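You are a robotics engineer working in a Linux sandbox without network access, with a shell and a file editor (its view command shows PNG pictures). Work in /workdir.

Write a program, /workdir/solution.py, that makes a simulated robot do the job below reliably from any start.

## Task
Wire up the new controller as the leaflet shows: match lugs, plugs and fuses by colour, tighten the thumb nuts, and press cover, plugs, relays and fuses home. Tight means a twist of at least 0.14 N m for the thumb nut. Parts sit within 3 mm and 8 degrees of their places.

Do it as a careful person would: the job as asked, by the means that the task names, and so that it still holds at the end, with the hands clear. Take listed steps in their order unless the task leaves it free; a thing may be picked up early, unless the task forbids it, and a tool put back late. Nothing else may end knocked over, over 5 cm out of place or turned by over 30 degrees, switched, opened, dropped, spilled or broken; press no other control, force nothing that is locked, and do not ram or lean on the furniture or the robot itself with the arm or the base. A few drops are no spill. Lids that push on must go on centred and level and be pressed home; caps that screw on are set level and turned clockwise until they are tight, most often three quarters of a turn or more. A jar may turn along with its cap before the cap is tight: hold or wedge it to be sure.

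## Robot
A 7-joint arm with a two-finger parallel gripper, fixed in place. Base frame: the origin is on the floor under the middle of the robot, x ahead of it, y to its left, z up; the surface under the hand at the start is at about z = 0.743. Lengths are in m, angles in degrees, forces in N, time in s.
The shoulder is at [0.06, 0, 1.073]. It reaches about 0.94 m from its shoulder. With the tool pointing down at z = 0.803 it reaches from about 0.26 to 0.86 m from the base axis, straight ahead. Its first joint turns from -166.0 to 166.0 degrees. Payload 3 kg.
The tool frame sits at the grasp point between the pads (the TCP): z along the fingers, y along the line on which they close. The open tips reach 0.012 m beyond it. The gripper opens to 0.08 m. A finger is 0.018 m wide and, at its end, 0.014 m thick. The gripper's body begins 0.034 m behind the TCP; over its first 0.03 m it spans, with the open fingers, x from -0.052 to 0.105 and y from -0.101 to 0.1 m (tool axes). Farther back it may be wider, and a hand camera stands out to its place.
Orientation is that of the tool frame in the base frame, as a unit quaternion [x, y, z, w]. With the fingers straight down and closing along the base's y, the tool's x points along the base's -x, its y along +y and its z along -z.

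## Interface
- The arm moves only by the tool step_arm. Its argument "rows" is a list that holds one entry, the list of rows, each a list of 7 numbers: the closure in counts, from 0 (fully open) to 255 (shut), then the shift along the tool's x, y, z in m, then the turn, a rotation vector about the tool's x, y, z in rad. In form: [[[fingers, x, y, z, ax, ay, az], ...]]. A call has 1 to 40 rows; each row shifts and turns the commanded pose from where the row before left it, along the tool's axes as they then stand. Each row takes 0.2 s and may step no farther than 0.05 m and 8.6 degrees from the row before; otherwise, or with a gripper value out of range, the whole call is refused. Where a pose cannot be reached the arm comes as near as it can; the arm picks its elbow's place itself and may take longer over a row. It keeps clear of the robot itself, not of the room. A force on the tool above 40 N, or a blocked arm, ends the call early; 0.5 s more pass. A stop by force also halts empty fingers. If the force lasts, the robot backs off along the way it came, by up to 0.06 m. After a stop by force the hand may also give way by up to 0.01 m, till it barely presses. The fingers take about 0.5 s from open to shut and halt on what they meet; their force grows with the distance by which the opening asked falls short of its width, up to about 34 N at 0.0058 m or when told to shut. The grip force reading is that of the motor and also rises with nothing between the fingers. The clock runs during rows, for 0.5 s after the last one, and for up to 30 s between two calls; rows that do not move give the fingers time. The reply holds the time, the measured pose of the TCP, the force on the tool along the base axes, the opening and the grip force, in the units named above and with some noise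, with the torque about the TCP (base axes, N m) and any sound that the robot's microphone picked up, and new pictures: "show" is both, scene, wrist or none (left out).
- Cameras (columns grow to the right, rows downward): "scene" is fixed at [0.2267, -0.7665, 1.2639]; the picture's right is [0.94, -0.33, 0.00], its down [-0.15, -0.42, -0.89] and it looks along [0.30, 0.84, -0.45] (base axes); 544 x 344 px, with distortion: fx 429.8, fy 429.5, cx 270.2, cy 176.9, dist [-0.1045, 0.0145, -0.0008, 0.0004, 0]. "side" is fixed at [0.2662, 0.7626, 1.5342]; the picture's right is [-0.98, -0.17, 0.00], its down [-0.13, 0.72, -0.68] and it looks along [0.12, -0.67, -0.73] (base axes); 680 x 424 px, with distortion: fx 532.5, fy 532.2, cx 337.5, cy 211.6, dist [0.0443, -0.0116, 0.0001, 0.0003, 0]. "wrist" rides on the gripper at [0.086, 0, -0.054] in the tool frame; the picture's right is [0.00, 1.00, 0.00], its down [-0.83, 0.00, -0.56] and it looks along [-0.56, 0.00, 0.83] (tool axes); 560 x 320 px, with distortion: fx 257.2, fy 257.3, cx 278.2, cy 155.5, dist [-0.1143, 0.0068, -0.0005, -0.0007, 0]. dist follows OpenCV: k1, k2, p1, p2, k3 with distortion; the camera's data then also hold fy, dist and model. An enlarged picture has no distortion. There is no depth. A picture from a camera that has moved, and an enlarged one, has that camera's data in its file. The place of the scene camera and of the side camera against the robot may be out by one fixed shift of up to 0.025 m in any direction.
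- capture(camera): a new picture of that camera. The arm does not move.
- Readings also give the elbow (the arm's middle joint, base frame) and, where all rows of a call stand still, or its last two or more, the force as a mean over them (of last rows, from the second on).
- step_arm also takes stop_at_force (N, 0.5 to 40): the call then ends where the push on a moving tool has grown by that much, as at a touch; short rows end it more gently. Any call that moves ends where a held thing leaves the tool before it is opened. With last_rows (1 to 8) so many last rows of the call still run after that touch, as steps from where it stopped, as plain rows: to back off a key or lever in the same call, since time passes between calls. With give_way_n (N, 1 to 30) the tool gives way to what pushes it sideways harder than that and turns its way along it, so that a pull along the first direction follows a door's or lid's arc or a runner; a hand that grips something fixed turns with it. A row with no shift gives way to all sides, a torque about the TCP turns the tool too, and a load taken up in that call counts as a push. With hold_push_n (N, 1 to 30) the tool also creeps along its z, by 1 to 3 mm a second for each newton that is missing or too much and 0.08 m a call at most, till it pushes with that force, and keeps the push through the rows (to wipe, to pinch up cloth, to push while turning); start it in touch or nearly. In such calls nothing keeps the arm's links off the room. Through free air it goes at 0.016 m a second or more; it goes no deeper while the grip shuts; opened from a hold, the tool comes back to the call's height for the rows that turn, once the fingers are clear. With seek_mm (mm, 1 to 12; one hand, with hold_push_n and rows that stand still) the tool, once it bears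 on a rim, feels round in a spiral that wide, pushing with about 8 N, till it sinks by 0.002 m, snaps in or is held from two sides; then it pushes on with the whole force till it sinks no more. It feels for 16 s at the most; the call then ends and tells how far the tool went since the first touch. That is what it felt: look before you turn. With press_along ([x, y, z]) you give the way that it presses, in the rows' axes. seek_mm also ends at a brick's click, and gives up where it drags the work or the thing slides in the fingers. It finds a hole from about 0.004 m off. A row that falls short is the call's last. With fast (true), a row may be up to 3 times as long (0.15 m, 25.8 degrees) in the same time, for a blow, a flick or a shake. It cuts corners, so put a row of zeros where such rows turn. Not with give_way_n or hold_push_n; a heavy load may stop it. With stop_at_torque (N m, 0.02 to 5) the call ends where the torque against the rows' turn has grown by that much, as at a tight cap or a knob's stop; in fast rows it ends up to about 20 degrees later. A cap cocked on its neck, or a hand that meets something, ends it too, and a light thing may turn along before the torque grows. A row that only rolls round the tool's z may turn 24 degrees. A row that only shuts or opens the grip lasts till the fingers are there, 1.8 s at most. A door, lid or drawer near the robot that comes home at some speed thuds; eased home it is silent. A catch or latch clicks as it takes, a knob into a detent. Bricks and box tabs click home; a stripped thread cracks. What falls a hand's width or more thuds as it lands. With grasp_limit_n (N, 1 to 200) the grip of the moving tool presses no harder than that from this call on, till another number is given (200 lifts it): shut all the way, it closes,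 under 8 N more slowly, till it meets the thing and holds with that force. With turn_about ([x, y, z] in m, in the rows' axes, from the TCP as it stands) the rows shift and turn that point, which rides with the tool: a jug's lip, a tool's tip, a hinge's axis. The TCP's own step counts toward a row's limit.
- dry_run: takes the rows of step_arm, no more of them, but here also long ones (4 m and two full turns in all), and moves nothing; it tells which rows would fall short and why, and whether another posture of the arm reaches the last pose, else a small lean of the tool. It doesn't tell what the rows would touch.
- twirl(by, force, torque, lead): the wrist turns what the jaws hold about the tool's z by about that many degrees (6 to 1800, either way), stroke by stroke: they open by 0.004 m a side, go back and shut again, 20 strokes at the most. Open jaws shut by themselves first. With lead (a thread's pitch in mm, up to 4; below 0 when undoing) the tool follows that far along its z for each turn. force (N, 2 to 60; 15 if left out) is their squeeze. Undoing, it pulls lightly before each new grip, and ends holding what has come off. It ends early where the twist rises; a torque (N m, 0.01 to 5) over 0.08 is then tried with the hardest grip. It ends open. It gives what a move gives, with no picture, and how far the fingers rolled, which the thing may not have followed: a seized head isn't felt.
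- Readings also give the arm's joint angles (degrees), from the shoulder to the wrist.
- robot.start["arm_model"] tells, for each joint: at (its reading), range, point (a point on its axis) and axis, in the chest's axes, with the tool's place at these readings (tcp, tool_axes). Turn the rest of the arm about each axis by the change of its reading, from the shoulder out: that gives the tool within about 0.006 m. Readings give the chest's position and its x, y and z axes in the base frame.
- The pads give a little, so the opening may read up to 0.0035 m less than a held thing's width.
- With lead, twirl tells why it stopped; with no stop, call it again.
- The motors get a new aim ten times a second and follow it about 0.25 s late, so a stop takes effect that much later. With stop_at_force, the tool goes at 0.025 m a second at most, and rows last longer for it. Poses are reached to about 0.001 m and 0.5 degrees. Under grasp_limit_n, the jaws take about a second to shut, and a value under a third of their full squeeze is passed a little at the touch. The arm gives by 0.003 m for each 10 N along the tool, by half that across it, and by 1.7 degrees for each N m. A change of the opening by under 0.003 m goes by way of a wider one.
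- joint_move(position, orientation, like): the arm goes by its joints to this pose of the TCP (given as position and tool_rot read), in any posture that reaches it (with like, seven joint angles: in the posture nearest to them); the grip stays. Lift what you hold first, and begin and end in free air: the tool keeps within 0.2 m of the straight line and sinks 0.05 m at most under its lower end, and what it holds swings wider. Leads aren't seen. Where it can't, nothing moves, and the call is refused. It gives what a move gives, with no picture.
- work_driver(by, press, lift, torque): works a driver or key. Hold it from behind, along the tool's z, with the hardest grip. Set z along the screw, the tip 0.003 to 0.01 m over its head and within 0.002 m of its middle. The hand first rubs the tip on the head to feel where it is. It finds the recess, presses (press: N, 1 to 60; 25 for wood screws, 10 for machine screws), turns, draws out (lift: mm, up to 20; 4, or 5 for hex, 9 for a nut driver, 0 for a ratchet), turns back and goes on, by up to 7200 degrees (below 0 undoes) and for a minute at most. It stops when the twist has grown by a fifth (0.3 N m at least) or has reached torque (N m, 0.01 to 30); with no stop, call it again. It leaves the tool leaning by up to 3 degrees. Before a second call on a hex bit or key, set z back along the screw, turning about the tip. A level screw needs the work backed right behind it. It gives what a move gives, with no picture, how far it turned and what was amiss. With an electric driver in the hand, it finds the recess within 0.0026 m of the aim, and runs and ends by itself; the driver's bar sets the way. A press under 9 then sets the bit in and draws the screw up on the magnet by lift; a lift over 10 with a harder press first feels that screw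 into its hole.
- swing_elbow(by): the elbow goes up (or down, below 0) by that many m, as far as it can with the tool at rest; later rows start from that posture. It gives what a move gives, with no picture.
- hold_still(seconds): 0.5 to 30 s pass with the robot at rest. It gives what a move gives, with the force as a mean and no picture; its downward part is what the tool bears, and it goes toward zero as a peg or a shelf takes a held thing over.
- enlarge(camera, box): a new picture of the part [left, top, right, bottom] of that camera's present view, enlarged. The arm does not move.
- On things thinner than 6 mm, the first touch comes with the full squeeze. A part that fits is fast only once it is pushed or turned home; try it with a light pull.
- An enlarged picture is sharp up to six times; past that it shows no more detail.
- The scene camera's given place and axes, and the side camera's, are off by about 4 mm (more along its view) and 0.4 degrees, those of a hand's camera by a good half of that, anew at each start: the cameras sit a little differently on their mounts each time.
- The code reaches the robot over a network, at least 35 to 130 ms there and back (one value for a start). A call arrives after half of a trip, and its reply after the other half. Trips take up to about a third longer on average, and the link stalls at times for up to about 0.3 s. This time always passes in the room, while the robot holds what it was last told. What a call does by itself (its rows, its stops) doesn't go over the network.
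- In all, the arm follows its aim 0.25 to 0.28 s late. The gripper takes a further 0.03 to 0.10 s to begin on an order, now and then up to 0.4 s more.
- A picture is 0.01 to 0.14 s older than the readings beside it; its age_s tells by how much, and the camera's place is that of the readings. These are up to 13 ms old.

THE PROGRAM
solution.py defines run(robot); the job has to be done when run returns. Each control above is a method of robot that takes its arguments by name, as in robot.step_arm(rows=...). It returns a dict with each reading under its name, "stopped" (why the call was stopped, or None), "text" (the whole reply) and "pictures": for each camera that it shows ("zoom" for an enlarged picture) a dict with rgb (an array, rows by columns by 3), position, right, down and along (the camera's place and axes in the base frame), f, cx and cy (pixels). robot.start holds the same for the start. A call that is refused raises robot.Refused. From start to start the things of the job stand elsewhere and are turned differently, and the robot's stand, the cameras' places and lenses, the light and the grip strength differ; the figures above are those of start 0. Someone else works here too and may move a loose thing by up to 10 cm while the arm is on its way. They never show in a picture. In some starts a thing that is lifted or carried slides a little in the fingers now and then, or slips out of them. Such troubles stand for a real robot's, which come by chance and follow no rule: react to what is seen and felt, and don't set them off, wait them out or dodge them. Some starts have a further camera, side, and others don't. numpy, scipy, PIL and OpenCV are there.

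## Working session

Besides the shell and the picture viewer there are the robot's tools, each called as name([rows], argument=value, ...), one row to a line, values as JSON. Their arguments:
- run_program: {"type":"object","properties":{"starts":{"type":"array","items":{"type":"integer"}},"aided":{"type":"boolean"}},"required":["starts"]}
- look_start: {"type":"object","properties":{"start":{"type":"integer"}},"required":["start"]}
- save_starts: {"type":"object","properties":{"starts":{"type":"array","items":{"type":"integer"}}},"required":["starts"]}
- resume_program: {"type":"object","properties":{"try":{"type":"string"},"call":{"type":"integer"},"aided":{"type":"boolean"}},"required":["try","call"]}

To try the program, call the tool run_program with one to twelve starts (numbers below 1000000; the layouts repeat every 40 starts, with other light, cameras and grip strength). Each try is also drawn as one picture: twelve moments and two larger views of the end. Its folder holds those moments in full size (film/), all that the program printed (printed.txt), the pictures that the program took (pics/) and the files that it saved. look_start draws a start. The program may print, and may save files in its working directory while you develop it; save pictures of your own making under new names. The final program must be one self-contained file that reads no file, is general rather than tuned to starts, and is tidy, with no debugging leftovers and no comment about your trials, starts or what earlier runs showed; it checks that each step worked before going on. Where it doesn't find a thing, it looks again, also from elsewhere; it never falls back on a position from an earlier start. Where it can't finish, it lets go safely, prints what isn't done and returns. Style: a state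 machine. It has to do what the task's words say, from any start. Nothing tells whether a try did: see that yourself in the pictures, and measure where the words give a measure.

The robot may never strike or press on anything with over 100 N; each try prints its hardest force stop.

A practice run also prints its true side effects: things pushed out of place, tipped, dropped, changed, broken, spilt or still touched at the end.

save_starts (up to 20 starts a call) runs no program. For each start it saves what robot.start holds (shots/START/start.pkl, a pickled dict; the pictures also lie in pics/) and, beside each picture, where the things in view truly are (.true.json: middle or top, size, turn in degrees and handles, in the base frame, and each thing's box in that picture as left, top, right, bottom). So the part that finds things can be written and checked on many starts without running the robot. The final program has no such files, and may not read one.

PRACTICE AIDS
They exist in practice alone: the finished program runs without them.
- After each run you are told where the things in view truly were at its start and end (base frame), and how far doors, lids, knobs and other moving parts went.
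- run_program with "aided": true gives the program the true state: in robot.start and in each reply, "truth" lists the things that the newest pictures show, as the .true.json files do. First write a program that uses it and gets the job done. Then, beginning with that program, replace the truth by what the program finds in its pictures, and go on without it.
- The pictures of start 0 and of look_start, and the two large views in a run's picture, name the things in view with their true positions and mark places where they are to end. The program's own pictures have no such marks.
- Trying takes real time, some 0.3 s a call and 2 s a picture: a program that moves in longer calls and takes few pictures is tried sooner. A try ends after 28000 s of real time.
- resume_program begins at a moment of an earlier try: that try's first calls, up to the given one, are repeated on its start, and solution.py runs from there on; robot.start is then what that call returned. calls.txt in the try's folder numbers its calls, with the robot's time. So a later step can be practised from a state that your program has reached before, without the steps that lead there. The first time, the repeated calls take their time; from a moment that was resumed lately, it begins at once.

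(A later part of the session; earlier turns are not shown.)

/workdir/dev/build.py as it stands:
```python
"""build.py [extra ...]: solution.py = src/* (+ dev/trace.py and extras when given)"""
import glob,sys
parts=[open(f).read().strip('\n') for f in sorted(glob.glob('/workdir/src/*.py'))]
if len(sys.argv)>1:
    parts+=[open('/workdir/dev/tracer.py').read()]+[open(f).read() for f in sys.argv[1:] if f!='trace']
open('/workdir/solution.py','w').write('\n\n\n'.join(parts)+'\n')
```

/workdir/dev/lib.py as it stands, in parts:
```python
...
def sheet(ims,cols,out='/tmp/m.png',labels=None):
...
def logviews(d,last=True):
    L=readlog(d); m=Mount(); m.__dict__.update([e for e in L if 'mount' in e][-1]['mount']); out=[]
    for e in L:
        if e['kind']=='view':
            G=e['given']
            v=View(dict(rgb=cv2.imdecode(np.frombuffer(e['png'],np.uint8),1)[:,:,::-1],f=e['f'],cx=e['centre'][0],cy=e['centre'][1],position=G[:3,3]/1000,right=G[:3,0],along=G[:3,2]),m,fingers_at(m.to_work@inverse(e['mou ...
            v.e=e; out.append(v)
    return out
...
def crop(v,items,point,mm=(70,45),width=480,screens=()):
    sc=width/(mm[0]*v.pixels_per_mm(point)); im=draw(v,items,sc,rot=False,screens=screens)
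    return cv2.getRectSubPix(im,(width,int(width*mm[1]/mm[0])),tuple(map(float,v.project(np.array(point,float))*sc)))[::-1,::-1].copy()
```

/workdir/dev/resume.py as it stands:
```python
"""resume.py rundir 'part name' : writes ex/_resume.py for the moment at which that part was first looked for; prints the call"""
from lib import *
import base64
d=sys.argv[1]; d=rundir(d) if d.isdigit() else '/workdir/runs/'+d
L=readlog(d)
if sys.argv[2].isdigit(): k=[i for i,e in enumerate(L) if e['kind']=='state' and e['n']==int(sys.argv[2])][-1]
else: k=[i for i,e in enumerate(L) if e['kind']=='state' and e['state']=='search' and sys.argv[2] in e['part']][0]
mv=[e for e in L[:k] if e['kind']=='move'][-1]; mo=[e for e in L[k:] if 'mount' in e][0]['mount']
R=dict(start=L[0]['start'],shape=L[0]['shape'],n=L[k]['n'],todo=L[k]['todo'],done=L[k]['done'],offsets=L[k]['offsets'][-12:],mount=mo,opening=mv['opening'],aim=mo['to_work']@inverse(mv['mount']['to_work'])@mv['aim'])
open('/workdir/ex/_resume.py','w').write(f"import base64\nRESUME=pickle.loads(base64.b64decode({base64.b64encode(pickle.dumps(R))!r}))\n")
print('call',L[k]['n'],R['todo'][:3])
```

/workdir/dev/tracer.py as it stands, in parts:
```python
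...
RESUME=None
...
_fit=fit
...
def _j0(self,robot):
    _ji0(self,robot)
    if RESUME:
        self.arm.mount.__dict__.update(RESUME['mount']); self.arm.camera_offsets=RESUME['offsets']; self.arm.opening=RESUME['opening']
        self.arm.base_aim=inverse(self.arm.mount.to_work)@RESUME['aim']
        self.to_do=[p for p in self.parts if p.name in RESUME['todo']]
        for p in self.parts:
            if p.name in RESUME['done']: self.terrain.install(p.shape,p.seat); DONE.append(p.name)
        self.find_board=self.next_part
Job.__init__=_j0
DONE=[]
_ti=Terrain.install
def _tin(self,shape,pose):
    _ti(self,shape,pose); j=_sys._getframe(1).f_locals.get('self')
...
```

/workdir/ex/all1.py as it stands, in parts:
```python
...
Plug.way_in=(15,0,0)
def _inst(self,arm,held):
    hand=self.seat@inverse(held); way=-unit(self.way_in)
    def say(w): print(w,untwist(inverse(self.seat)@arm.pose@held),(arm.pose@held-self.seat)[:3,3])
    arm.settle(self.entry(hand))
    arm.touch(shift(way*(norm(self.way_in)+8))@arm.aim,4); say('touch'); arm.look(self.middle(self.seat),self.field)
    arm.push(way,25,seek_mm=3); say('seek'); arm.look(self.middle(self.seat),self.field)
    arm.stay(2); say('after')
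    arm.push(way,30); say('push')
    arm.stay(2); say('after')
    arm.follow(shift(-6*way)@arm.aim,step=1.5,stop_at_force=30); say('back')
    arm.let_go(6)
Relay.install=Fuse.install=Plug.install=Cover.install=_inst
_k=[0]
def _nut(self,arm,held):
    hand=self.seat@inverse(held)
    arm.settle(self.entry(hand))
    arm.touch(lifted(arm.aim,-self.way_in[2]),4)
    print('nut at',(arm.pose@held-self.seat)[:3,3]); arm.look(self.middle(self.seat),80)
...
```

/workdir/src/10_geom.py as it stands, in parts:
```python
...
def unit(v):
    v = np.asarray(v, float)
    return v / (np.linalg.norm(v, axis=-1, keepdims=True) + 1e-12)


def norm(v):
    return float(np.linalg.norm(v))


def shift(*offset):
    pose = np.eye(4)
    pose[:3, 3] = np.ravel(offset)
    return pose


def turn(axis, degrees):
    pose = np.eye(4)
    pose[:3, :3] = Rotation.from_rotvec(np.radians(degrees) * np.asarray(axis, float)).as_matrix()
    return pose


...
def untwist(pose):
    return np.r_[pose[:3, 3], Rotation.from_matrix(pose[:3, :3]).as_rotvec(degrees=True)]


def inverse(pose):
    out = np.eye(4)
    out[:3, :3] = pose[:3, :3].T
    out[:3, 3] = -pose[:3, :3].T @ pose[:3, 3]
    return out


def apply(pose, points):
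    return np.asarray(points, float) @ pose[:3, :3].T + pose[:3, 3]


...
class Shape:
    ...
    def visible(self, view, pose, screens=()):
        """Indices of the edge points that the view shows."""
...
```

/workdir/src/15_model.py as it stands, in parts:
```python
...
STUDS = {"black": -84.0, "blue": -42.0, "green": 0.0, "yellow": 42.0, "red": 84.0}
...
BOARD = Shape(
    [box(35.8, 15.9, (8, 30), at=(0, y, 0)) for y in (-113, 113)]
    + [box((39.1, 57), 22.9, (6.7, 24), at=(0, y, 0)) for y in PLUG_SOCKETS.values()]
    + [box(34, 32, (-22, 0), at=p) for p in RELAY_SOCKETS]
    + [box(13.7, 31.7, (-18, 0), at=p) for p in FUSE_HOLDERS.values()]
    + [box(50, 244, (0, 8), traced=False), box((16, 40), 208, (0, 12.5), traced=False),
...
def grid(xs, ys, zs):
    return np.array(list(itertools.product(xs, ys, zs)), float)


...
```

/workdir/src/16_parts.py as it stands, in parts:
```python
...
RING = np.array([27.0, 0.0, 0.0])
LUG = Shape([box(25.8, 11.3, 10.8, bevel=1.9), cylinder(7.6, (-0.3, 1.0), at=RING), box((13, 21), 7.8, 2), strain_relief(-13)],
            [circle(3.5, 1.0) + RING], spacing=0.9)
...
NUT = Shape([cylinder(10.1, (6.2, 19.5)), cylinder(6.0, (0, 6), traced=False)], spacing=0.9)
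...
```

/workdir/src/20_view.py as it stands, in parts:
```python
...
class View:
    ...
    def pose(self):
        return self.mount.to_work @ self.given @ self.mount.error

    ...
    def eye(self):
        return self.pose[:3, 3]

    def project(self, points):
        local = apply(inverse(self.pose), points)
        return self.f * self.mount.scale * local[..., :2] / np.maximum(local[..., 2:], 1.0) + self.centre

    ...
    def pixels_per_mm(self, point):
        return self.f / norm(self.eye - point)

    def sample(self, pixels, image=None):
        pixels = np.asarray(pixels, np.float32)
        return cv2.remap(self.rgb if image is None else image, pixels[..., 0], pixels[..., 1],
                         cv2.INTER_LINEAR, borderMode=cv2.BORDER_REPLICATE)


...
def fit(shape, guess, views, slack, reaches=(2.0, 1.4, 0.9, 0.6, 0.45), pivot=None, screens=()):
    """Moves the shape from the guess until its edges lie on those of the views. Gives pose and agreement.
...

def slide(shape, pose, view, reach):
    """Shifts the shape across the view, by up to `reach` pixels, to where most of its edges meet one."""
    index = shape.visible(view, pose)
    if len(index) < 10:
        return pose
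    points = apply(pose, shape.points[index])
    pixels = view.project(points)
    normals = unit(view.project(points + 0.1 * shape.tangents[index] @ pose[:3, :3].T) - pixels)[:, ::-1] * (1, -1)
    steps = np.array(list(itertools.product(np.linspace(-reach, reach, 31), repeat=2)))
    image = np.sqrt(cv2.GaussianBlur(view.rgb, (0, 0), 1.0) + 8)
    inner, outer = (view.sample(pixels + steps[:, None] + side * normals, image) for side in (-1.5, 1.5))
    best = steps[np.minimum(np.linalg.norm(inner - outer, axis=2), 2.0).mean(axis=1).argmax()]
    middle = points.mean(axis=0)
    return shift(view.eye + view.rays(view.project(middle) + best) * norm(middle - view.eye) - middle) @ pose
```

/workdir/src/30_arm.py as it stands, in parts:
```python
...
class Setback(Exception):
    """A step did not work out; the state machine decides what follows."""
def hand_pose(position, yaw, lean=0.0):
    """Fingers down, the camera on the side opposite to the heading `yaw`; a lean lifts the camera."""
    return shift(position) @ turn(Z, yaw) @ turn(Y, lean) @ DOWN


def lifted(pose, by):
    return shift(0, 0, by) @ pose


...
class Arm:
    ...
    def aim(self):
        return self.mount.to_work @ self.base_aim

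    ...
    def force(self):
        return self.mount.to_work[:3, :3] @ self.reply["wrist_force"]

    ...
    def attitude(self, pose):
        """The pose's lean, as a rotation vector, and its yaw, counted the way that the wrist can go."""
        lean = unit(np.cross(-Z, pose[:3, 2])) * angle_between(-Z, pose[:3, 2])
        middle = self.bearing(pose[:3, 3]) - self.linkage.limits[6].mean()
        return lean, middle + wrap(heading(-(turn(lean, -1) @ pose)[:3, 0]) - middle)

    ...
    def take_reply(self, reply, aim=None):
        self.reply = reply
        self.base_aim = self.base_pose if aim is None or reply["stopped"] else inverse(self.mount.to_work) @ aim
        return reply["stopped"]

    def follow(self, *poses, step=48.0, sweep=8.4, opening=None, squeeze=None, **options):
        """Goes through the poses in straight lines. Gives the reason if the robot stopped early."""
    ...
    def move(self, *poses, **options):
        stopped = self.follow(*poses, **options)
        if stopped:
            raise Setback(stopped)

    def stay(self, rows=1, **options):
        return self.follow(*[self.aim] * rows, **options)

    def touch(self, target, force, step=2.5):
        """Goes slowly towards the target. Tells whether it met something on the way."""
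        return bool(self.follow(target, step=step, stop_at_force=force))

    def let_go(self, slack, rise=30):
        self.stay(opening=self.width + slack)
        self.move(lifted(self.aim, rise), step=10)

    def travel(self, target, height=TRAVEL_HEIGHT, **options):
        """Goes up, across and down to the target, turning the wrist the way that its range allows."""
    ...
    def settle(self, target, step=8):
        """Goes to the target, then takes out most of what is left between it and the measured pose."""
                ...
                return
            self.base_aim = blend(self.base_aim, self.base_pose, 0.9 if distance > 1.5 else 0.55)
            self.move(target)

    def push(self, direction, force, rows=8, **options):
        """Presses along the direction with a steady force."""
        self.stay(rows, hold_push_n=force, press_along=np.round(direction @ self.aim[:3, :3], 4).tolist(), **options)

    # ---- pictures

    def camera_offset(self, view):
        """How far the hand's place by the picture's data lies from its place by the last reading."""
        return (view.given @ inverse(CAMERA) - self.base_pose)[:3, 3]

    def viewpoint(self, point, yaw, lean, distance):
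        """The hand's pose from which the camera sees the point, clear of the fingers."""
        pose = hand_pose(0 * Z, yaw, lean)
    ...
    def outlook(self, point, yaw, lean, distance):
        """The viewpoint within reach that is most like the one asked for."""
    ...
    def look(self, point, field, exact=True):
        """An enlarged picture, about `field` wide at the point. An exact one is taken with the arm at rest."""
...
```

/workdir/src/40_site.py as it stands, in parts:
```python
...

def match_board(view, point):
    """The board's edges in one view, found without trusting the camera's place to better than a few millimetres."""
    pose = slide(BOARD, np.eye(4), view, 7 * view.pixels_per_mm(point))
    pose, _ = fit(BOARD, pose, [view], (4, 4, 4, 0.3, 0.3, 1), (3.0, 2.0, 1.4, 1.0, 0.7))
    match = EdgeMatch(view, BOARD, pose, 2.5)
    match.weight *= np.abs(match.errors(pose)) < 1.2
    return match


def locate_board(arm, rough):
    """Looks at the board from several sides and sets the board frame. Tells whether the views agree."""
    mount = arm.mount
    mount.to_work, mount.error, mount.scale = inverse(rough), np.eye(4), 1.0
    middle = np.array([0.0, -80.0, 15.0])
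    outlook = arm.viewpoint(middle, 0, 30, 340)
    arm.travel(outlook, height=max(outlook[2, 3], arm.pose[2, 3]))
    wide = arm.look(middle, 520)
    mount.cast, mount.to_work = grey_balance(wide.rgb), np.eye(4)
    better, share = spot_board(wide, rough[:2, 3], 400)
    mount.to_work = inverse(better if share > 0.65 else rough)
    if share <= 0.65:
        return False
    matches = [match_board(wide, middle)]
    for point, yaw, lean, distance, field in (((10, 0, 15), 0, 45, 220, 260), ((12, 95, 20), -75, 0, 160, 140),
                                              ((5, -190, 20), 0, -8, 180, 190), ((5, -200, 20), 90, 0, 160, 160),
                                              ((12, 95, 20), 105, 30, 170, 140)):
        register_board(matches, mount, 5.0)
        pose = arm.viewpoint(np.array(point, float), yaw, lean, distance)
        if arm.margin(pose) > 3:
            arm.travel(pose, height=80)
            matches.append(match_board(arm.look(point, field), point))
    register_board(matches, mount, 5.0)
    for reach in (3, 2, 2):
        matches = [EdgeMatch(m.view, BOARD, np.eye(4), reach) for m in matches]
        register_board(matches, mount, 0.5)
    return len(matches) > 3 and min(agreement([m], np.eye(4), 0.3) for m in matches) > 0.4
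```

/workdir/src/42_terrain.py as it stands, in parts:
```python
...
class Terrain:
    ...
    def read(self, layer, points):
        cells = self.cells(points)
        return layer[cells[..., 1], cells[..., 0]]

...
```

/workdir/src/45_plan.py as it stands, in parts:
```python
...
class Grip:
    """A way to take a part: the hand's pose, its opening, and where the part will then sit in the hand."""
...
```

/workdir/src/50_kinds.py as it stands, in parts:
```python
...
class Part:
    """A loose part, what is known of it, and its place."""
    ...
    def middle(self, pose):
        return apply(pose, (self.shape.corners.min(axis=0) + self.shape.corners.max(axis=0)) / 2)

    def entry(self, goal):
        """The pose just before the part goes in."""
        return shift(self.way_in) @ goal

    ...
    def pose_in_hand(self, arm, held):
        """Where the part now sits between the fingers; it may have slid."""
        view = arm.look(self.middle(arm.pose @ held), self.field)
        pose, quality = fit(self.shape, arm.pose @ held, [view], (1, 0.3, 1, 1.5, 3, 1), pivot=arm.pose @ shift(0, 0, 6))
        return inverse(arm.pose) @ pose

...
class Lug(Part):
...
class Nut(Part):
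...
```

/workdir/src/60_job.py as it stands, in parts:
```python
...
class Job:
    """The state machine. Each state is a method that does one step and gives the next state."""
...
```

```bash
cd /workdir && python - <<'E'
s=open('dev/resume.py').read()
s=s.replace("""if sys.argv[2].isdigit(): k=[i for i,e in enumerate(L) if e['kind']=='state' and e['n']==int(sys.argv[2])][-1]""","""if sys.argv[2].isdigit(): k=[i for i,e in enumerate(L) if e['kind']=='state' and e['n']==int(sys.argv[2])][-1]""")
s=s.replace("R=dict(start","R=dict(held=L[k]['held'],state=L[k]['state'],goal=L[k]['goal'],grip=L[k]['grip'],start")
open('dev/resume.py','w').write(s)
s=open('dev/tracer.py').read()
s=s.replace("        self.find_board=self.next_part\n","""        self.find_board=self.next_part
        if RESUME['state'] in ('carry','put_in','check','set_down','recover'):
            self.part=self.to_do[0]; self.held=RESUME['held']; self.goal=RESUME['goal']; self.find_board=getattr(self,RESUME['state'])
            if RESUME['grip']: self.grip=Grip.__new__(Grip); self.grip.__dict__.update(RESUME['grip'])
""")
open('dev/tracer.py','w').write(s)
open('ex/ring.py','w').write('''
def _inst(self,arm,held):
    for dx in (0,0.8,-0.6):
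        hand=shift(dx,0,0)@self.seat@inverse(held)
        arm.settle(self.entry(hand))
        for k in range(14):
            a=lifted(arm.aim,-1); arm.follow(a,a,a,a)
            ring=apply(arm.pose@held,RING); print('RING',dx,ring-apply(self.seat,RING),arm.reply.get('mean force'),arm.torque)
            if arm.force[2]>7: break
        arm.look(ring,70)
    hand=shift(1.5,1,0)@self.seat@inverse(held)
    arm.settle(self.entry(hand))
    arm.push(-Z,5,seek_mm=3)
    ring=apply(arm.pose@held,RING); print('RING seek',ring-apply(self.seat,RING)); self.pose_in_hand(arm,held)
    raise Setback('end')
Lug.install=_inst
''')
E
cd dev && python resume.py 16 98 && cd .. && python dev/build.py ex/_resume.py ex/ring.py
```

```text
call 98 ['green lug', 'yellow lug', 'red lug']
```

resume_program(try="runs/016_start1", call=98)

```text
start 1: the program ran to its end; ended at 180 s after 59 calls; force stops 0; side effects: wr green lug is still touched; picture: runs/017_start1/film.png
truly, at the start (base frame, m): red power lug middle [0.602, 0.255, 0.748], turned -97.0 degrees; yellow power lug middle [0.573, 0.19, 0.748], turned 79.0 degrees; green power lug middle [0.53, 0.214, 0.748], turned -94.0 degrees; blue power lug middle [0.479, 0.241, 0.748], turned -83.0 degrees; black power lug middle [0.458, 0.075, 0.749], turned -71.0 degrees; thumb nut middle [0.3, 0.387, 0.75], turned -64.0 degrees; thumb nut middle [0.315, 0.335, 0.75], turned -92.0 degrees; thumb nut middle [0.268, 0.309, 0.75], turned -31.0 degrees; thumb nut middle [0.301, 0.256, 0.75], turned -86.0 degrees; thumb nut middle [0.289, 0.209, 0.75], turned -118.0 degrees; terminal cover middle [0.622, 0.416, 0.752], turned -1.0 degrees; white throttle plug middle [0.485, -0.168, 0.749], turned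 4.0 degrees; orange hall plug middle [0.534, -0.203, 0.749], turned -4.0 degrees; purple brake plug middle [0.581, -0.178, 0.749], turned 4.0 degrees; power relay middle [0.37, 0.37, 0.765], turned -90.0 degrees; power relay middle [0.431, 0.317, 0.756], turned 90.0 degrees
truly, at the end (base frame, m): red power lug middle [0.602, 0.255, 0.748], turned -97.0 degrees; yellow power lug middle [0.573, 0.19, 0.748], turned 79.0 degrees; green power lug middle [0.395, 0.05, 0.763], turned 1.0 degrees; blue power lug middle [0.394, 0.008, 0.767], turned 0.0 degrees; black power lug middle [0.393, -0.031, 0.762], turned 9.0 degrees; thumb nut middle [0.3, 0.387, 0.75], turned -64.0 degrees; thumb nut middle [0.315, 0.335, 0.75], turned -92.0 degrees; thumb nut middle [0.268, 0.309, 0.75], turned -31.0 degrees; thumb nut middle [0.301, 0.256, 0.75], turned -86.0 degrees; thumb nut middle [0.289, 0.209, 0.75], turned -118.0 degrees; terminal cover middle [0.622, 0.416, 0.752], turned -1.0 degrees; white throttle plug middle [0.485, -0.168, 0.749], turned 4.0 degrees; orange hall plug middle [0.534, -0.203, 0.749], turned -4.0 degrees; purple brake plug middle [0.581, -0.178, 0.749], turned 4.0 degrees; power relay middle [0.37, 0.37, 0.765], turned -90.0 degrees; power relay middle [0.431, 0.317, 0.756], turned 90.0 degrees
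```

```bash
cd /workdir; d=$(ls -d runs/017*); grep 'RING\|push\|fit' $d/trace.txt | cut -c1-330
```

```text
RING 0 [ 0.59 -0.13 11.49] [-0.07, 0.0, 0.01] [0.03 0.   0.  ]
RING 0 [ 0.09 -0.03 10.49] [-0.58, 0.11, 0.3] [0.02 0.   0.  ]
RING 0 [-0.21 -0.03  9.39] [-0.84, -0.21, 0.36] [-0.01  0.02  0.  ]
RING 0 [-0.21 -0.03  9.39] [-1.35, 0.03, -0.03] [ 0.   -0.03 -0.01]
RING 0 [-0.44  0.37  8.06] [-2.7, -0.94, 0.11] [-0.01  0.07 -0.01]
RING 0 [-0.12  0.67  6.69] [-1.09, -0.28, -0.25] [-0.03 -0.01 -0.01]
RING 0 [-0.34  0.57  5.56] [-2.66, -1.08, 0.07] [-0.    0.04  0.06]
RING 0 [-0.43  0.47  4.68] [-2.79, -0.86, -0.05] [-0.    0.01  0.06]
RING 0 [-0.43  0.27  3.58] [-3.82, -0.51, 0.33] [-0.    0.1   0.05]
RING 0 [-0.03  0.47  2.38] [-3.72, -0.91, 0.26] [-0.    0.05  0.05]
RING 0 [-0.1   0.47  2.2 ] [-3.44, -1.09, 0.19] [-0.    0.08  0.04]
RING 0 [-0.15  0.07  1.55] [-3.02, -0.21, 2.67] [-0.01  0.18  0.01]
RING 0 [-0.05  0.34  0.65] [-3.51, -0.75, 4.2] [-0.05  0.18  0.06]
RING 0 [-0.03  0.29  0.48] [-2.14, -0.34, 5.62] [-0.02  0.23  0.  ]
RING 0.8 [ 0.83  0.87 11.93] [-0.22, -0.28, -0.36] [-0.01 -0.    0.  ]
RING 0.8 [ 1.33 -0.13 11.13] [-0.07, 0.22, 0.31] [-0.    0.01 -0.02]
RING 0.8 [ 1.23  0.07 10.03] [-0.21, 0.02, -0.05] [-0.01 -0.01  0.  ]
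RING 0.8 [1.4  0.07 9.8 ] [-0.06, 0.06, 2.33] [ 0.01  0.05 -0.02]
RING 0.8 [ 1.6  -0.03  9.5 ] [1.76, 1.01, 4.83] [ 0.04  0.15 -0.04]
RING 0.8 [ 0.01 -0.09  6.42] [-0.08, 0.23, 2.42] [ 0.03 -0.04 -0.04]
RING 0.8 [0.18 0.21 5.19] [-2.72, -0.41, 0.68] [ 0.02  0.05 -0.01]
RING 0.8 [-0.02  0.51  4.19] [-3.47, -0.62, 0.37] [-0.05  0.08  0.02]
RING 0.8 [-0.02  0.51  4.09] [-3.27, -1.08, 0.55] [-0.    0.06  0.04]
RING 0.8 [0.16 0.24 3.16] [-4.18, 0.04, 0.81] [-0.01  0.05 -0.02]
RING 0.8 [0.16 0.04 2.16] [-4.97, 0.87, 0.77] [-0.    0.08 -0.01]
RING 0.8 [0.16 0.04 0.66] [-4.25, 0.45, 0.55] [-0.02  0.11 -0.03]
RING 0.8 [0.18 0.01 0.09] [-4.82, 0.89, 2.16] [-0.02  0.08 -0.03]
RING 0.8 [ 0.18 -0.09  0.29] [-4.73, 1.01, 3.72] [-0.    0.05  0.01]
RING -0.6 [-0.19 -0.09 11.12] [-0.21, -0.05, -0.02] [ 0.01 -0.04 -0.01]
RING -0.6 [-0.19 -0.09 11.12] [-0.04, -0.12, -0.04] [-0.    0.04  0.03]
RING -0.6 [-0.59 -0.09  9.82] [-0.28, 0.23, -0.11] [-0.02  0.01  0.  ]
RING -0.6 [-0.49  0.01  8.42] [0.09, 0.01, -0.06] [ 0.01 -0.01 -0.03]
RING -0.6 [-0.49  0.01  7.42] [-0.13, 0.2, -0.19] [-0.    0.02  0.05]
RING -0.6 [-0.59  0.11  6.22] [-0.04, 0.0, -0.13] [-0.01  0.03  0.03]
RING -0.6 [-0.69 -0.29  5.32] [0.06, 0.2, 0.04] [-0.    0.03  0.01]
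RING -0.6 [-0.69  0.01  4.42] [0.12, -0.07, 0.02] [ 0.    0.   -0.01]
RING -0.6 [-0.69 -0.09  3.32] [-0.27, 0.57, 0.05] [0.03 0.02 0.  ]
RING -0.6 [-0.69 -0.09  2.32] [0.08, 0.44, 0.02] [-0.01 -0.03  0.05]
RING -0.6 [-0.59 -0.09  1.52] [0.14, -0.05, -0.37] [0. 0. 0.]
RING -0.6 [-0.59  0.11  0.72] [-0.15, -0.15, 0.09] [-0.    0.01 -0.02]
RING -0.6 [-0.46  0.21  0.34] [-0.26, 0.0, 2.1] [ 0.01 -0.03 -0.01]
RING -0.6 [-0.36  0.21  0.24] [-0.63, -0.17, 5.81] [-0.    0.02 -0.01]
  #156 t180 push<_inst p[35.7  0.6 32.7] y1 l1 d[0. 0. 0.] F[-0.7  0.5  1.9] w11.0/40 mean force: [-1.18, -0.01, 2.86] | the tool went since the first touch: [-0.0007, -0.0005, -0.0067] | stopped in row 8: it sank and bears again, or is held from two sides; the commanded pose is now the measured one
RING seek [-0.42  0.15  0.77]
   fit pose_in_hand q0.59 at[25.6  0.5 19.7] moved[-1.   0.1  0.8  0.3  1.2  0.8]
```

```bash
cd /workdir
python - <<'E'
s=open('src/20_view.py').read()
a=s.index('def slide(')
s=s[:a]+'''def likeliest(shape, poses, view, screens=()):
    """Of some poses close to each other, the one in which most of the shape's edges meet an edge of the view."""
    poses = np.asarray(poses)
    index = shape.visible(view, poses[len(poses) // 2], screens)
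    if len(index) < 10:
        return poses[len(poses) // 2]
    pixels, ahead = (view.project(points @ poses[:, :3, :3].transpose(0, 2, 1) + poses[:, None, :3, 3])
                     for points in (shape.points[index], shape.points[index] + 0.1 * shape.tangents[index]))
    normals = unit(ahead - pixels)[..., ::-1] * (1, -1)
    image = np.sqrt(cv2.GaussianBlur(view.rgb, (0, 0), 1.0) + 8)
    inner, outer = (view.sample(pixels + side * normals, image) for side in (-1.5, 1.5))
    return poses[np.minimum(np.linalg.norm(inner - outer, axis=2), 2.0).mean(axis=1).argmax()]


def slides(view, reach):
    """Shifts across the view, by up to `reach` either way."""
    steps = np.linspace(-reach, reach, 31)
    return np.array([shift(view.pose[:3, :3] @ step) for step in grid(steps, steps, [0])])
'''
open('src/20_view.py','w').write(s)
s=open('src/40_site.py').read()
s=s.replace("pose = slide(BOARD, np.eye(4), view, 7 * view.pixels_per_mm(point))","pose = likeliest(BOARD, slides(view, 7), view)")
s=s.replace("def match_board(view, point):","def match_board(view):").replace("match_board(wide, middle)","match_board(wide)").replace("match_board(arm.look(point, field), point)","match_board(arm.look(point, field))")
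open('src/40_site.py','w').write(s)
E
cd dev; cat > /tmp/a.py <<'E'
import sys; sys.path.insert(0,'/workdir/dev')
from lib import *
V=logviews(16); ims=[]
for k,c in zip((13,25,37,49,55),STUDS):
    v=V[k]; L=Lug(c); stud=shift(0,STUDS[c],18.3); sc=[(BOARD,np.eye(4))]
    P=[stud@shift(0,0,h)@turn(Z,a)@inverse(stud)@L.seat for a in np.arange(-28,29) for h in range(0,9)]
    g=likeliest(LUG,P,v,sc)
    p,q=fit(LUG,g,[v],(0.7,0.7,1,2,3,2),(1.0,0.7,0.5,0.45),pivot=stud,screens=sc)
    print(c,untwist(inverse(stud)@g@inverse(L.seat)@stud),untwist(inverse(stud)@p@inverse(L.seat)@stud),q)
    ims.append(crop(v,[(LUG,p)],np.array([22,STUDS[c],20.]),(42,62),250))
sheet(ims,5)
E
python /tmp/a.py
```

```text
black [-0.  0.  0.  0.  0.  9.] [-0.06  0.21  0.19 -0.3   0.82  9.49] 0.7163461538461539
blue [ 0.  0.  3.  0.  0. 10.] [-0.28 -0.14  3.37 -0.04 -3.81  9.88] 0.5865384615384616
green [0. 0. 0. 0. 0. 5.] [-0.47  0.2   0.06 -1.79 -0.8   4.16] 0.7427184466019418
yellow [-0.  0.  4.  0.  0. 15.] [-0.16  0.13  3.66 -0.29 -1.05 14.65] 0.6857142857142857
red [ 0.  0.  0.  0.  0. 20.] [ 0.23  0.04 -0.07 -1.81 -1.14 19.88] 0.583732057416268
```

View /tmp/m.png

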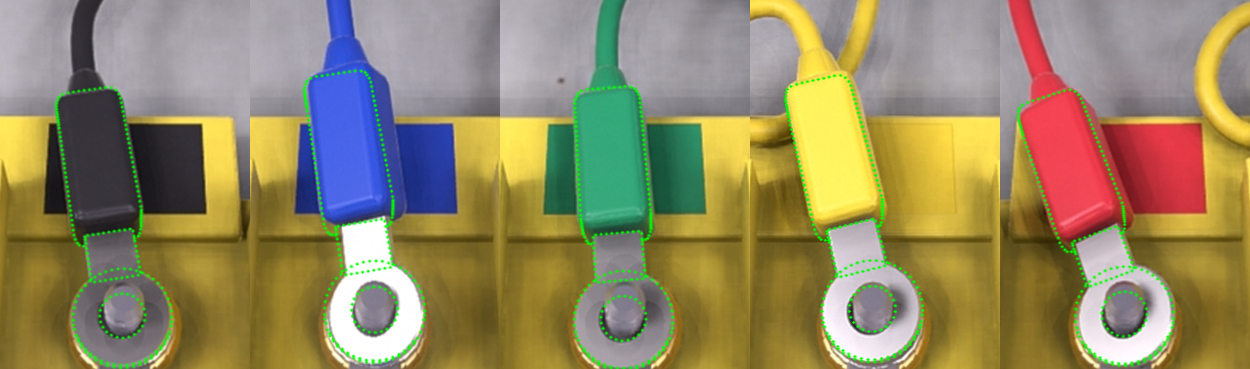

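```bash
cd /workdir && python - <<'E'
def sub(f,a,b,c=1):
    s=open(f).read(); assert a in s,(f,a); open(f,'w').write(s.replace(a,b,c))
s=open('src/30_arm.py').read()
a=s.index('    def push('); b=s.index('    # ---- pictures')
s=s[:a]+'''    def seek(self, direction, force, radius=3):
        """Presses along the direction, feeling round for the way in. Tells whether a snap was heard."""
        along = np.round(direction @ self.aim[:3, :3], 4).tolist()
        self.stay(8, hold_push_n=force, seek_mm=radius, press_along=along)
        return "snap" in str(self.reply.get("heard"))

    def roll_to(self, wrist_angle, **options):
        """Turns the hand about its own axis until the last joint stands at this angle."""
        by = wrist_angle - self.reply["joint angles"][6]
        steps = np.linspace(0, by, int(abs(by) / 23.5) + 2)[1:]
        return self.follow(*[self.aim @ turn(Z, angle) for angle in steps], sweep=23.9, **options)

'''+s[b:]
open('src/30_arm.py','w').write(s)
open('ex/nut.py','w').write('''
def _inst(self,arm,held):
    arm.settle(self.entry(shift(-0.5,0,0)@self.seat@inverse(held)))
    arm.seek(-Z,5); print('RING',apply(arm.pose@held,RING)-apply(self.seat,RING),{k:v for k,v in arm.reply.items() if k in ('heard',)},list(arm.reply))
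    arm.let_go(8)
Lug.install=_inst
def lugyaw(arm,c):
    L=Lug(c); stud=shift(0,STUDS[c],18.3); sc=[(BOARD,np.eye(4)),(NUT,shift(0,STUDS[c],19.4))]
    pt=np.array([20,STUDS[c],22.]); arm.travel(arm.outlook(pt,0,26,165),height=70); v=arm.look(pt,125)
    g=likeliest(LUG,[stud@shift(0,0,h)@turn(Z,a)@inverse(stud)@L.seat for a in np.arange(-28,29) for h in range(0,9,2)],v,sc)
    p,q=_fit(LUG,g,[v],(0.7,0.7,1,2,3,2),(1.0,0.7,0.5,0.45),pivot=stud,screens=sc)
    o=untwist(inverse(stud)@p@inverse(L.seat)@stud); print('LUG',c,o,q); return o[5]
def comb(arm,c,yaw,over=0):
    y=STUDS[c]; h=hand_pose((42,y+37*np.tan(np.radians(yaw)),28),0)
    arm.travel(lifted(h,14),height=70,opening=19); arm.touch(h,5)
    arm.touch(hand_pose((42,y-np.sign(yaw)*(3.8+over),arm.aim[2,3]),0),15); arm.stay(3)
    arm.move(lifted(arm.aim,30),step=10)
def _nut(self,arm,held):
    c=[c for c in STUDS if c+' stud' in self.name][0]
    hand=self.seat@inverse(held)
    arm.settle(lifted(hand,10))
    arm.touch(lifted(hand,3),6); print('nut at',(arm.pose@held-self.seat)[:3,3])
    arm.roll_to(95,hold_push_n=4); print('nut at',(arm.pose@held-self.seat)[:3,3])
    arm.stay(opening=28)
    arm.settle(hand_pose((0,STUDS[c],43.8),arm.attitude(arm.pose)[1]))
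    for k in range(11):
        arm.roll_to(-185); arm.stay(opening=18.5); w=arm.width
        s=arm.roll_to(95,stop_at_torque=0.1); print('T',arm.torque)
        arm.stay(opening=27)
        if s: break
    arm.move(lifted(arm.aim,30))
    v=arm.look(self.middle(self.seat),80); fit(NUT,self.seat,[v],(0.3,0.3,4,0.5,0.5,0.01),(4,3,2,1.4,0.9,0.6))
    a=lugyaw(arm,c); comb(arm,c,a,5); a=lugyaw(arm,c)
    for k in range(2):
        arm.travel(hand_pose((0,STUDS[c],56),0),height=70,opening=28); arm.settle(hand_pose((0,STUDS[c],44),0))
        arm.take_reply(arm.robot.twirl(by=360,force=15,torque=0.2,lead=1.0)); arm.opening=arm.width; arm.move(lifted(arm.aim,30))
        a=lugyaw(arm,c)
        if k==0: comb(arm,c,a); a=lugyaw(arm,c)
Nut.install=_nut
Part.is_home=lambda s,a:True
_ji=Job.__init__
def _j(self,robot):
    _ji(self,robot); self.to_do=self.to_do[:1]+self.to_do[3:5]
Job.__init__=_j
def _rec(self):
    self.part.setbacks+=1
    if self.part.setbacks>2: return None
    self.arm.let_go(8); self.part.haunts=[(-60,300)]; self.part.least_quality=0.3; return self.next_part
Job.recover=_rec
''')
E
python dev/build.py ex/_resume.py ex/nut.py; sed -n '/== search thumb nut on the blue/,/== search thumb nut on the green/p' runs/016_start1/trace.txt | cut -c1-120;  sed -n '/== search white/,/== search relay 1/p' runs/016_start1/trace.txt | cut -c1-140
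```

```text
== search thumb nut on the blue stud (after call 235, cpu 13)
  #236 t400 travel<look_around p[-95.6 199.5 236.7] y0 l3 d[-0.2 -0.5  0.5] F[0.1 0.  0.6] w31.1/0 
  #237 view 66 look_around<search at [-30. 200.   5.]
  #238 view 67 identify<search at [-86. 159.  -3.]
   fit identify q0.69 at[-86.2 159.7  -0.4] moved[-0.3  0.9  2.6  0.  -0.   0. ]
== plan thumb nut on the blue stud (after call 238, cpu 14)
== pick_up thumb nut on the blue stud (after call 238, cpu 14)
  #239 t404 travel<pick_up p[-87.2 159.5  73.4] y70 l0 d[-1.1 -0.1 -0.4] F[-0.4 -0.3  0. ] w29.9/0 
  #240 view 68 pick_up at [-86. 160.   9.]
   fit pick_up q0.44 at[-85.9 159.3  -0.5] moved[ 0.2 -0.4 -0.1  0.3  0.  -0.4]
thumb nut on the blue stud: it is no longer where it was seen
  #241 t405 let_go<_rec p[-87.3 159.5  73.4] y70 l0 d[-1.2 -0.1 -0.4] F[-0.   0.1  0.6] w37.8/0 mean force: [-0.02, 0.09
  #242 t406 let_go<_rec p[-86.9 159.  103.7] y70 l0 d[-0.8 -0.6 -0.1] F[ 0.1 -0.2 -0.2] w37.8/0 
== search thumb nut on the green stud (after call 242, cpu 14)
== search white plug (after call 421, cpu 25)
  #422 t1239 travel<look_around p[  93.6 -199.6  237. ] y0 l3 d[-1.   0.4  0.9] F[-0.2  0.8 -0.9] w32.9/0 
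  #423 view 122 look_around<search at [ 160. -200.    5.]
  #424 view 123 identify<search at [179.  48.   6.]
   fit identify q0.12 at[179.   45.9   6.2] moved[ 0.4 -2.  -0.3  0.8  0.3 -2. ]
   fit identify q0.19 at[180.2  37.1   6.5] moved[ 0.7 -0.7 -0.  -1.4  1.4 -1. ]
  #425 view 124 identify<search at [ 115. -216.    6.]
   fit identify q0.44 at[ 114.5 -215.4    6.4] moved[-0.3  0.2 -0.1  0.8  0.8 -3.7]
   fit identify q0.43 at[ 116.  -225.3    6.8] moved[ 0.2  0.3  0.3 -7.4 -1.4  0.4]
  #426 view 125 identify<search at [156. -93.   6.]
   fit identify q0.07 at[157.1 -94.    6.6] moved[ 1.1 -0.9  0.1  0.8  0.7  1.3]
   fit identify q0.00 at[162.  -85.1   6.5] moved[-0.1  0.1 -0.   0.  -0.  -0.1]
  #427 view 126 identify<search at [ 96. -10.   6.]
   fit identify q0.09 at[ 93.7 -10.1   6.3] moved[-2.3 -0.3 -0.2  0.2  0.6 -1. ]
   fit identify q0.06 at[105.6 -10.8   6.3] moved[-0.4 -1.  -0.2  0.1  1.  -4. ]
  #428 t1242 travel<look_around p[ 156.2 -210.4  246. ] y70 l10 d[0.2 0.6 1. ] F[-0.3 -0.8  0.3] w32.9/0 
  #429 view 127 look_around<search at [ 160. -200.    5.]
  #430 view 128 identify<search at [65. 12.  6.]
   fit identify q0.12 at[66.5 11.3  6.3] moved[ 1.3 -0.5 -0.2 -0.5 -0.   2.8]
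   fit identify q0.15 at[62.4  2.6  6.6] moved[-0.5  0.5  0.1 -0.9  0.  -2.7]
  #431 view 129 identify<search at [ 110. -215.    6.]
   fit identify q0.83 at[ 110.4 -215.6    6.8] moved[ 0.5 -0.4  0.3 -0.6  1.2 -0.2]
   fit identify q0.40 at[ 111.6 -224.9    7. ] moved[ 0.7  0.2  0.5 -0.4  0.1  1.1]
== plan white plug (after call 431, cpu 26)
== pick_up white plug (after call 431, cpu 26)
  #432 t1245 travel<pick_up p[ 109.9 -215.1   68.3] y96 l0 d[-0.4 -0.6  0.5] F[0.5 0.2 0. ] w29.0/0 
  #433 view 130 pick_up at [ 111. -218.    7.]
   fit pick_up q0.90 at[ 110.7 -215.5    6.6] moved[ 0.3  0.  -0.2  0.2 -0.6 -0.3]
   fit pick_up q0.85 at[ 110.5 -215.5    6.6] moved[-0.1  0.  -0.1  0.1  0.4  0.3]
  #434 t1247 settle<pick_up p[ 110.9 -214.2   33.4] y96 l0 d[0.5 0.2 1.5] F[ 0.7 -0.4  0.3] w29.0/0 
  #435 t1247 settle<pick_up p[ 110.2 -214.    31.5] y96 l1 d[-0.2  0.4 -0.5] F[-0.   0.2 -2. ] w29.0/0 
  #436 t1248 settle<pick_up p[ 110.2 -215.2   31.2] y96 l1 d[-0.2 -0.7 -0.8] F[ 0.7 -0.1 -0.3] w29.0/0 
  #437 t1249 settle<pick_up p[ 110.4 -215.3   32.4] y96 l1 d[-0.1 -0.9  0.4] F[ 0.6 -0.2 -0.1] w29.0/0 
  #438 t1250 touch<pick_up p[ 110.9 -214.1   27.8] y96 l1 d[0. 0. 0.] F[-0.6  1.7  3.1] w29.2/0 stopped in row 4: the force on the tool chan
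  #439 t1251 pick_up p[ 110.4 -214.5   28.3] y96 l0 d[-0.5 -0.4 -0.1] F[ 0.7  0.1 -0.2] w29.1/0 
white plug: the fingers met something beside it
  #440 t1252 let_go<_rec p[ 112.  -214.3   29.4] y96 l1 d[ 1.1 -0.2  1. ] F[4.9 0.9 1.9] w36.3/0 mean force: [3.18, 0.87, 1.73]
  #441 t1253 let_go<_rec p[ 110.8 -214.1   58.9] y96 l0 d[-0.1  0.   0.5] F[-0.6  0.5  0.6] w36.8/0 
== search relay 1 (after call 441, cpu 26)
```

resume_program(try="runs/016_start1", call=98)

```text
start 1: the program ran to its end; ended at 510 s after 184 calls; force stops 0; side effects: none; picture: runs/018_start1/film.png
truly, at the start (base frame, m): red power lug middle [0.602, 0.255, 0.748], turned -97.0 degrees; yellow power lug middle [0.573, 0.19, 0.748], turned 79.0 degrees; green power lug middle [0.53, 0.214, 0.748], turned -94.0 degrees; blue power lug middle [0.479, 0.241, 0.748], turned -83.0 degrees; black power lug middle [0.458, 0.075, 0.749], turned -71.0 degrees; thumb nut middle [0.3, 0.387, 0.75], turned -64.0 degrees; thumb nut middle [0.315, 0.335, 0.75], turned -92.0 degrees; thumb nut middle [0.268, 0.309, 0.75], turned -31.0 degrees; thumb nut middle [0.301, 0.256, 0.75], turned -86.0 degrees; thumb nut middle [0.289, 0.209, 0.75], turned -118.0 degrees; terminal cover middle [0.622, 0.416, 0.752], turned -1.0 degrees; white throttle plug middle [0.485, -0.168, 0.749], turned 4.0 degrees; orange hall plug middle [0.534, -0.203, 0.749], turned -4.0 degrees; purple brake plug middle [0.581, -0.178, 0.749], turned 4.0 degrees; power relay middle [0.37, 0.37, 0.765], turned -90.0 degrees; power relay middle [0.431, 0.317, 0.756], turned 90.0 degrees
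truly, at the end (base frame, m): red power lug middle [0.602, 0.255, 0.748], turned -97.0 degrees; yellow power lug middle [0.573, 0.19, 0.748], turned 79.0 degrees; green power lug middle [0.393, 0.049, 0.762], turned -5.0 degrees; blue power lug middle [0.393, 0.01, 0.761], turned 4.0 degrees; black power lug middle [0.394, -0.035, 0.761], turned -4.0 degrees; thumb nut middle [0.3, 0.387, 0.75], turned -64.0 degrees; thumb nut middle [0.315, 0.335, 0.75], turned -92.0 degrees; thumb nut middle [0.268, 0.309, 0.75], turned -31.0 degrees; thumb nut middle [0.375, -0.034, 0.772], turned -157.0 degrees; thumb nut middle [0.375, 0.008, 0.772], turned 126.0 degrees; terminal cover middle [0.622, 0.416, 0.752], turned -1.0 degrees; white throttle plug middle [0.485, -0.168, 0.749], turned 4.0 degrees; orange hall plug middle [0.534, -0.203, 0.749], turned -4.0 degrees; purple brake plug middle [0.581, -0.178, 0.749], turned 4.0 degrees; power relay middle [0.37, 0.37, 0.765], turned -90.0 degrees; power relay middle [0.431, 0.317, 0.756], turned 90.0 degrees
```

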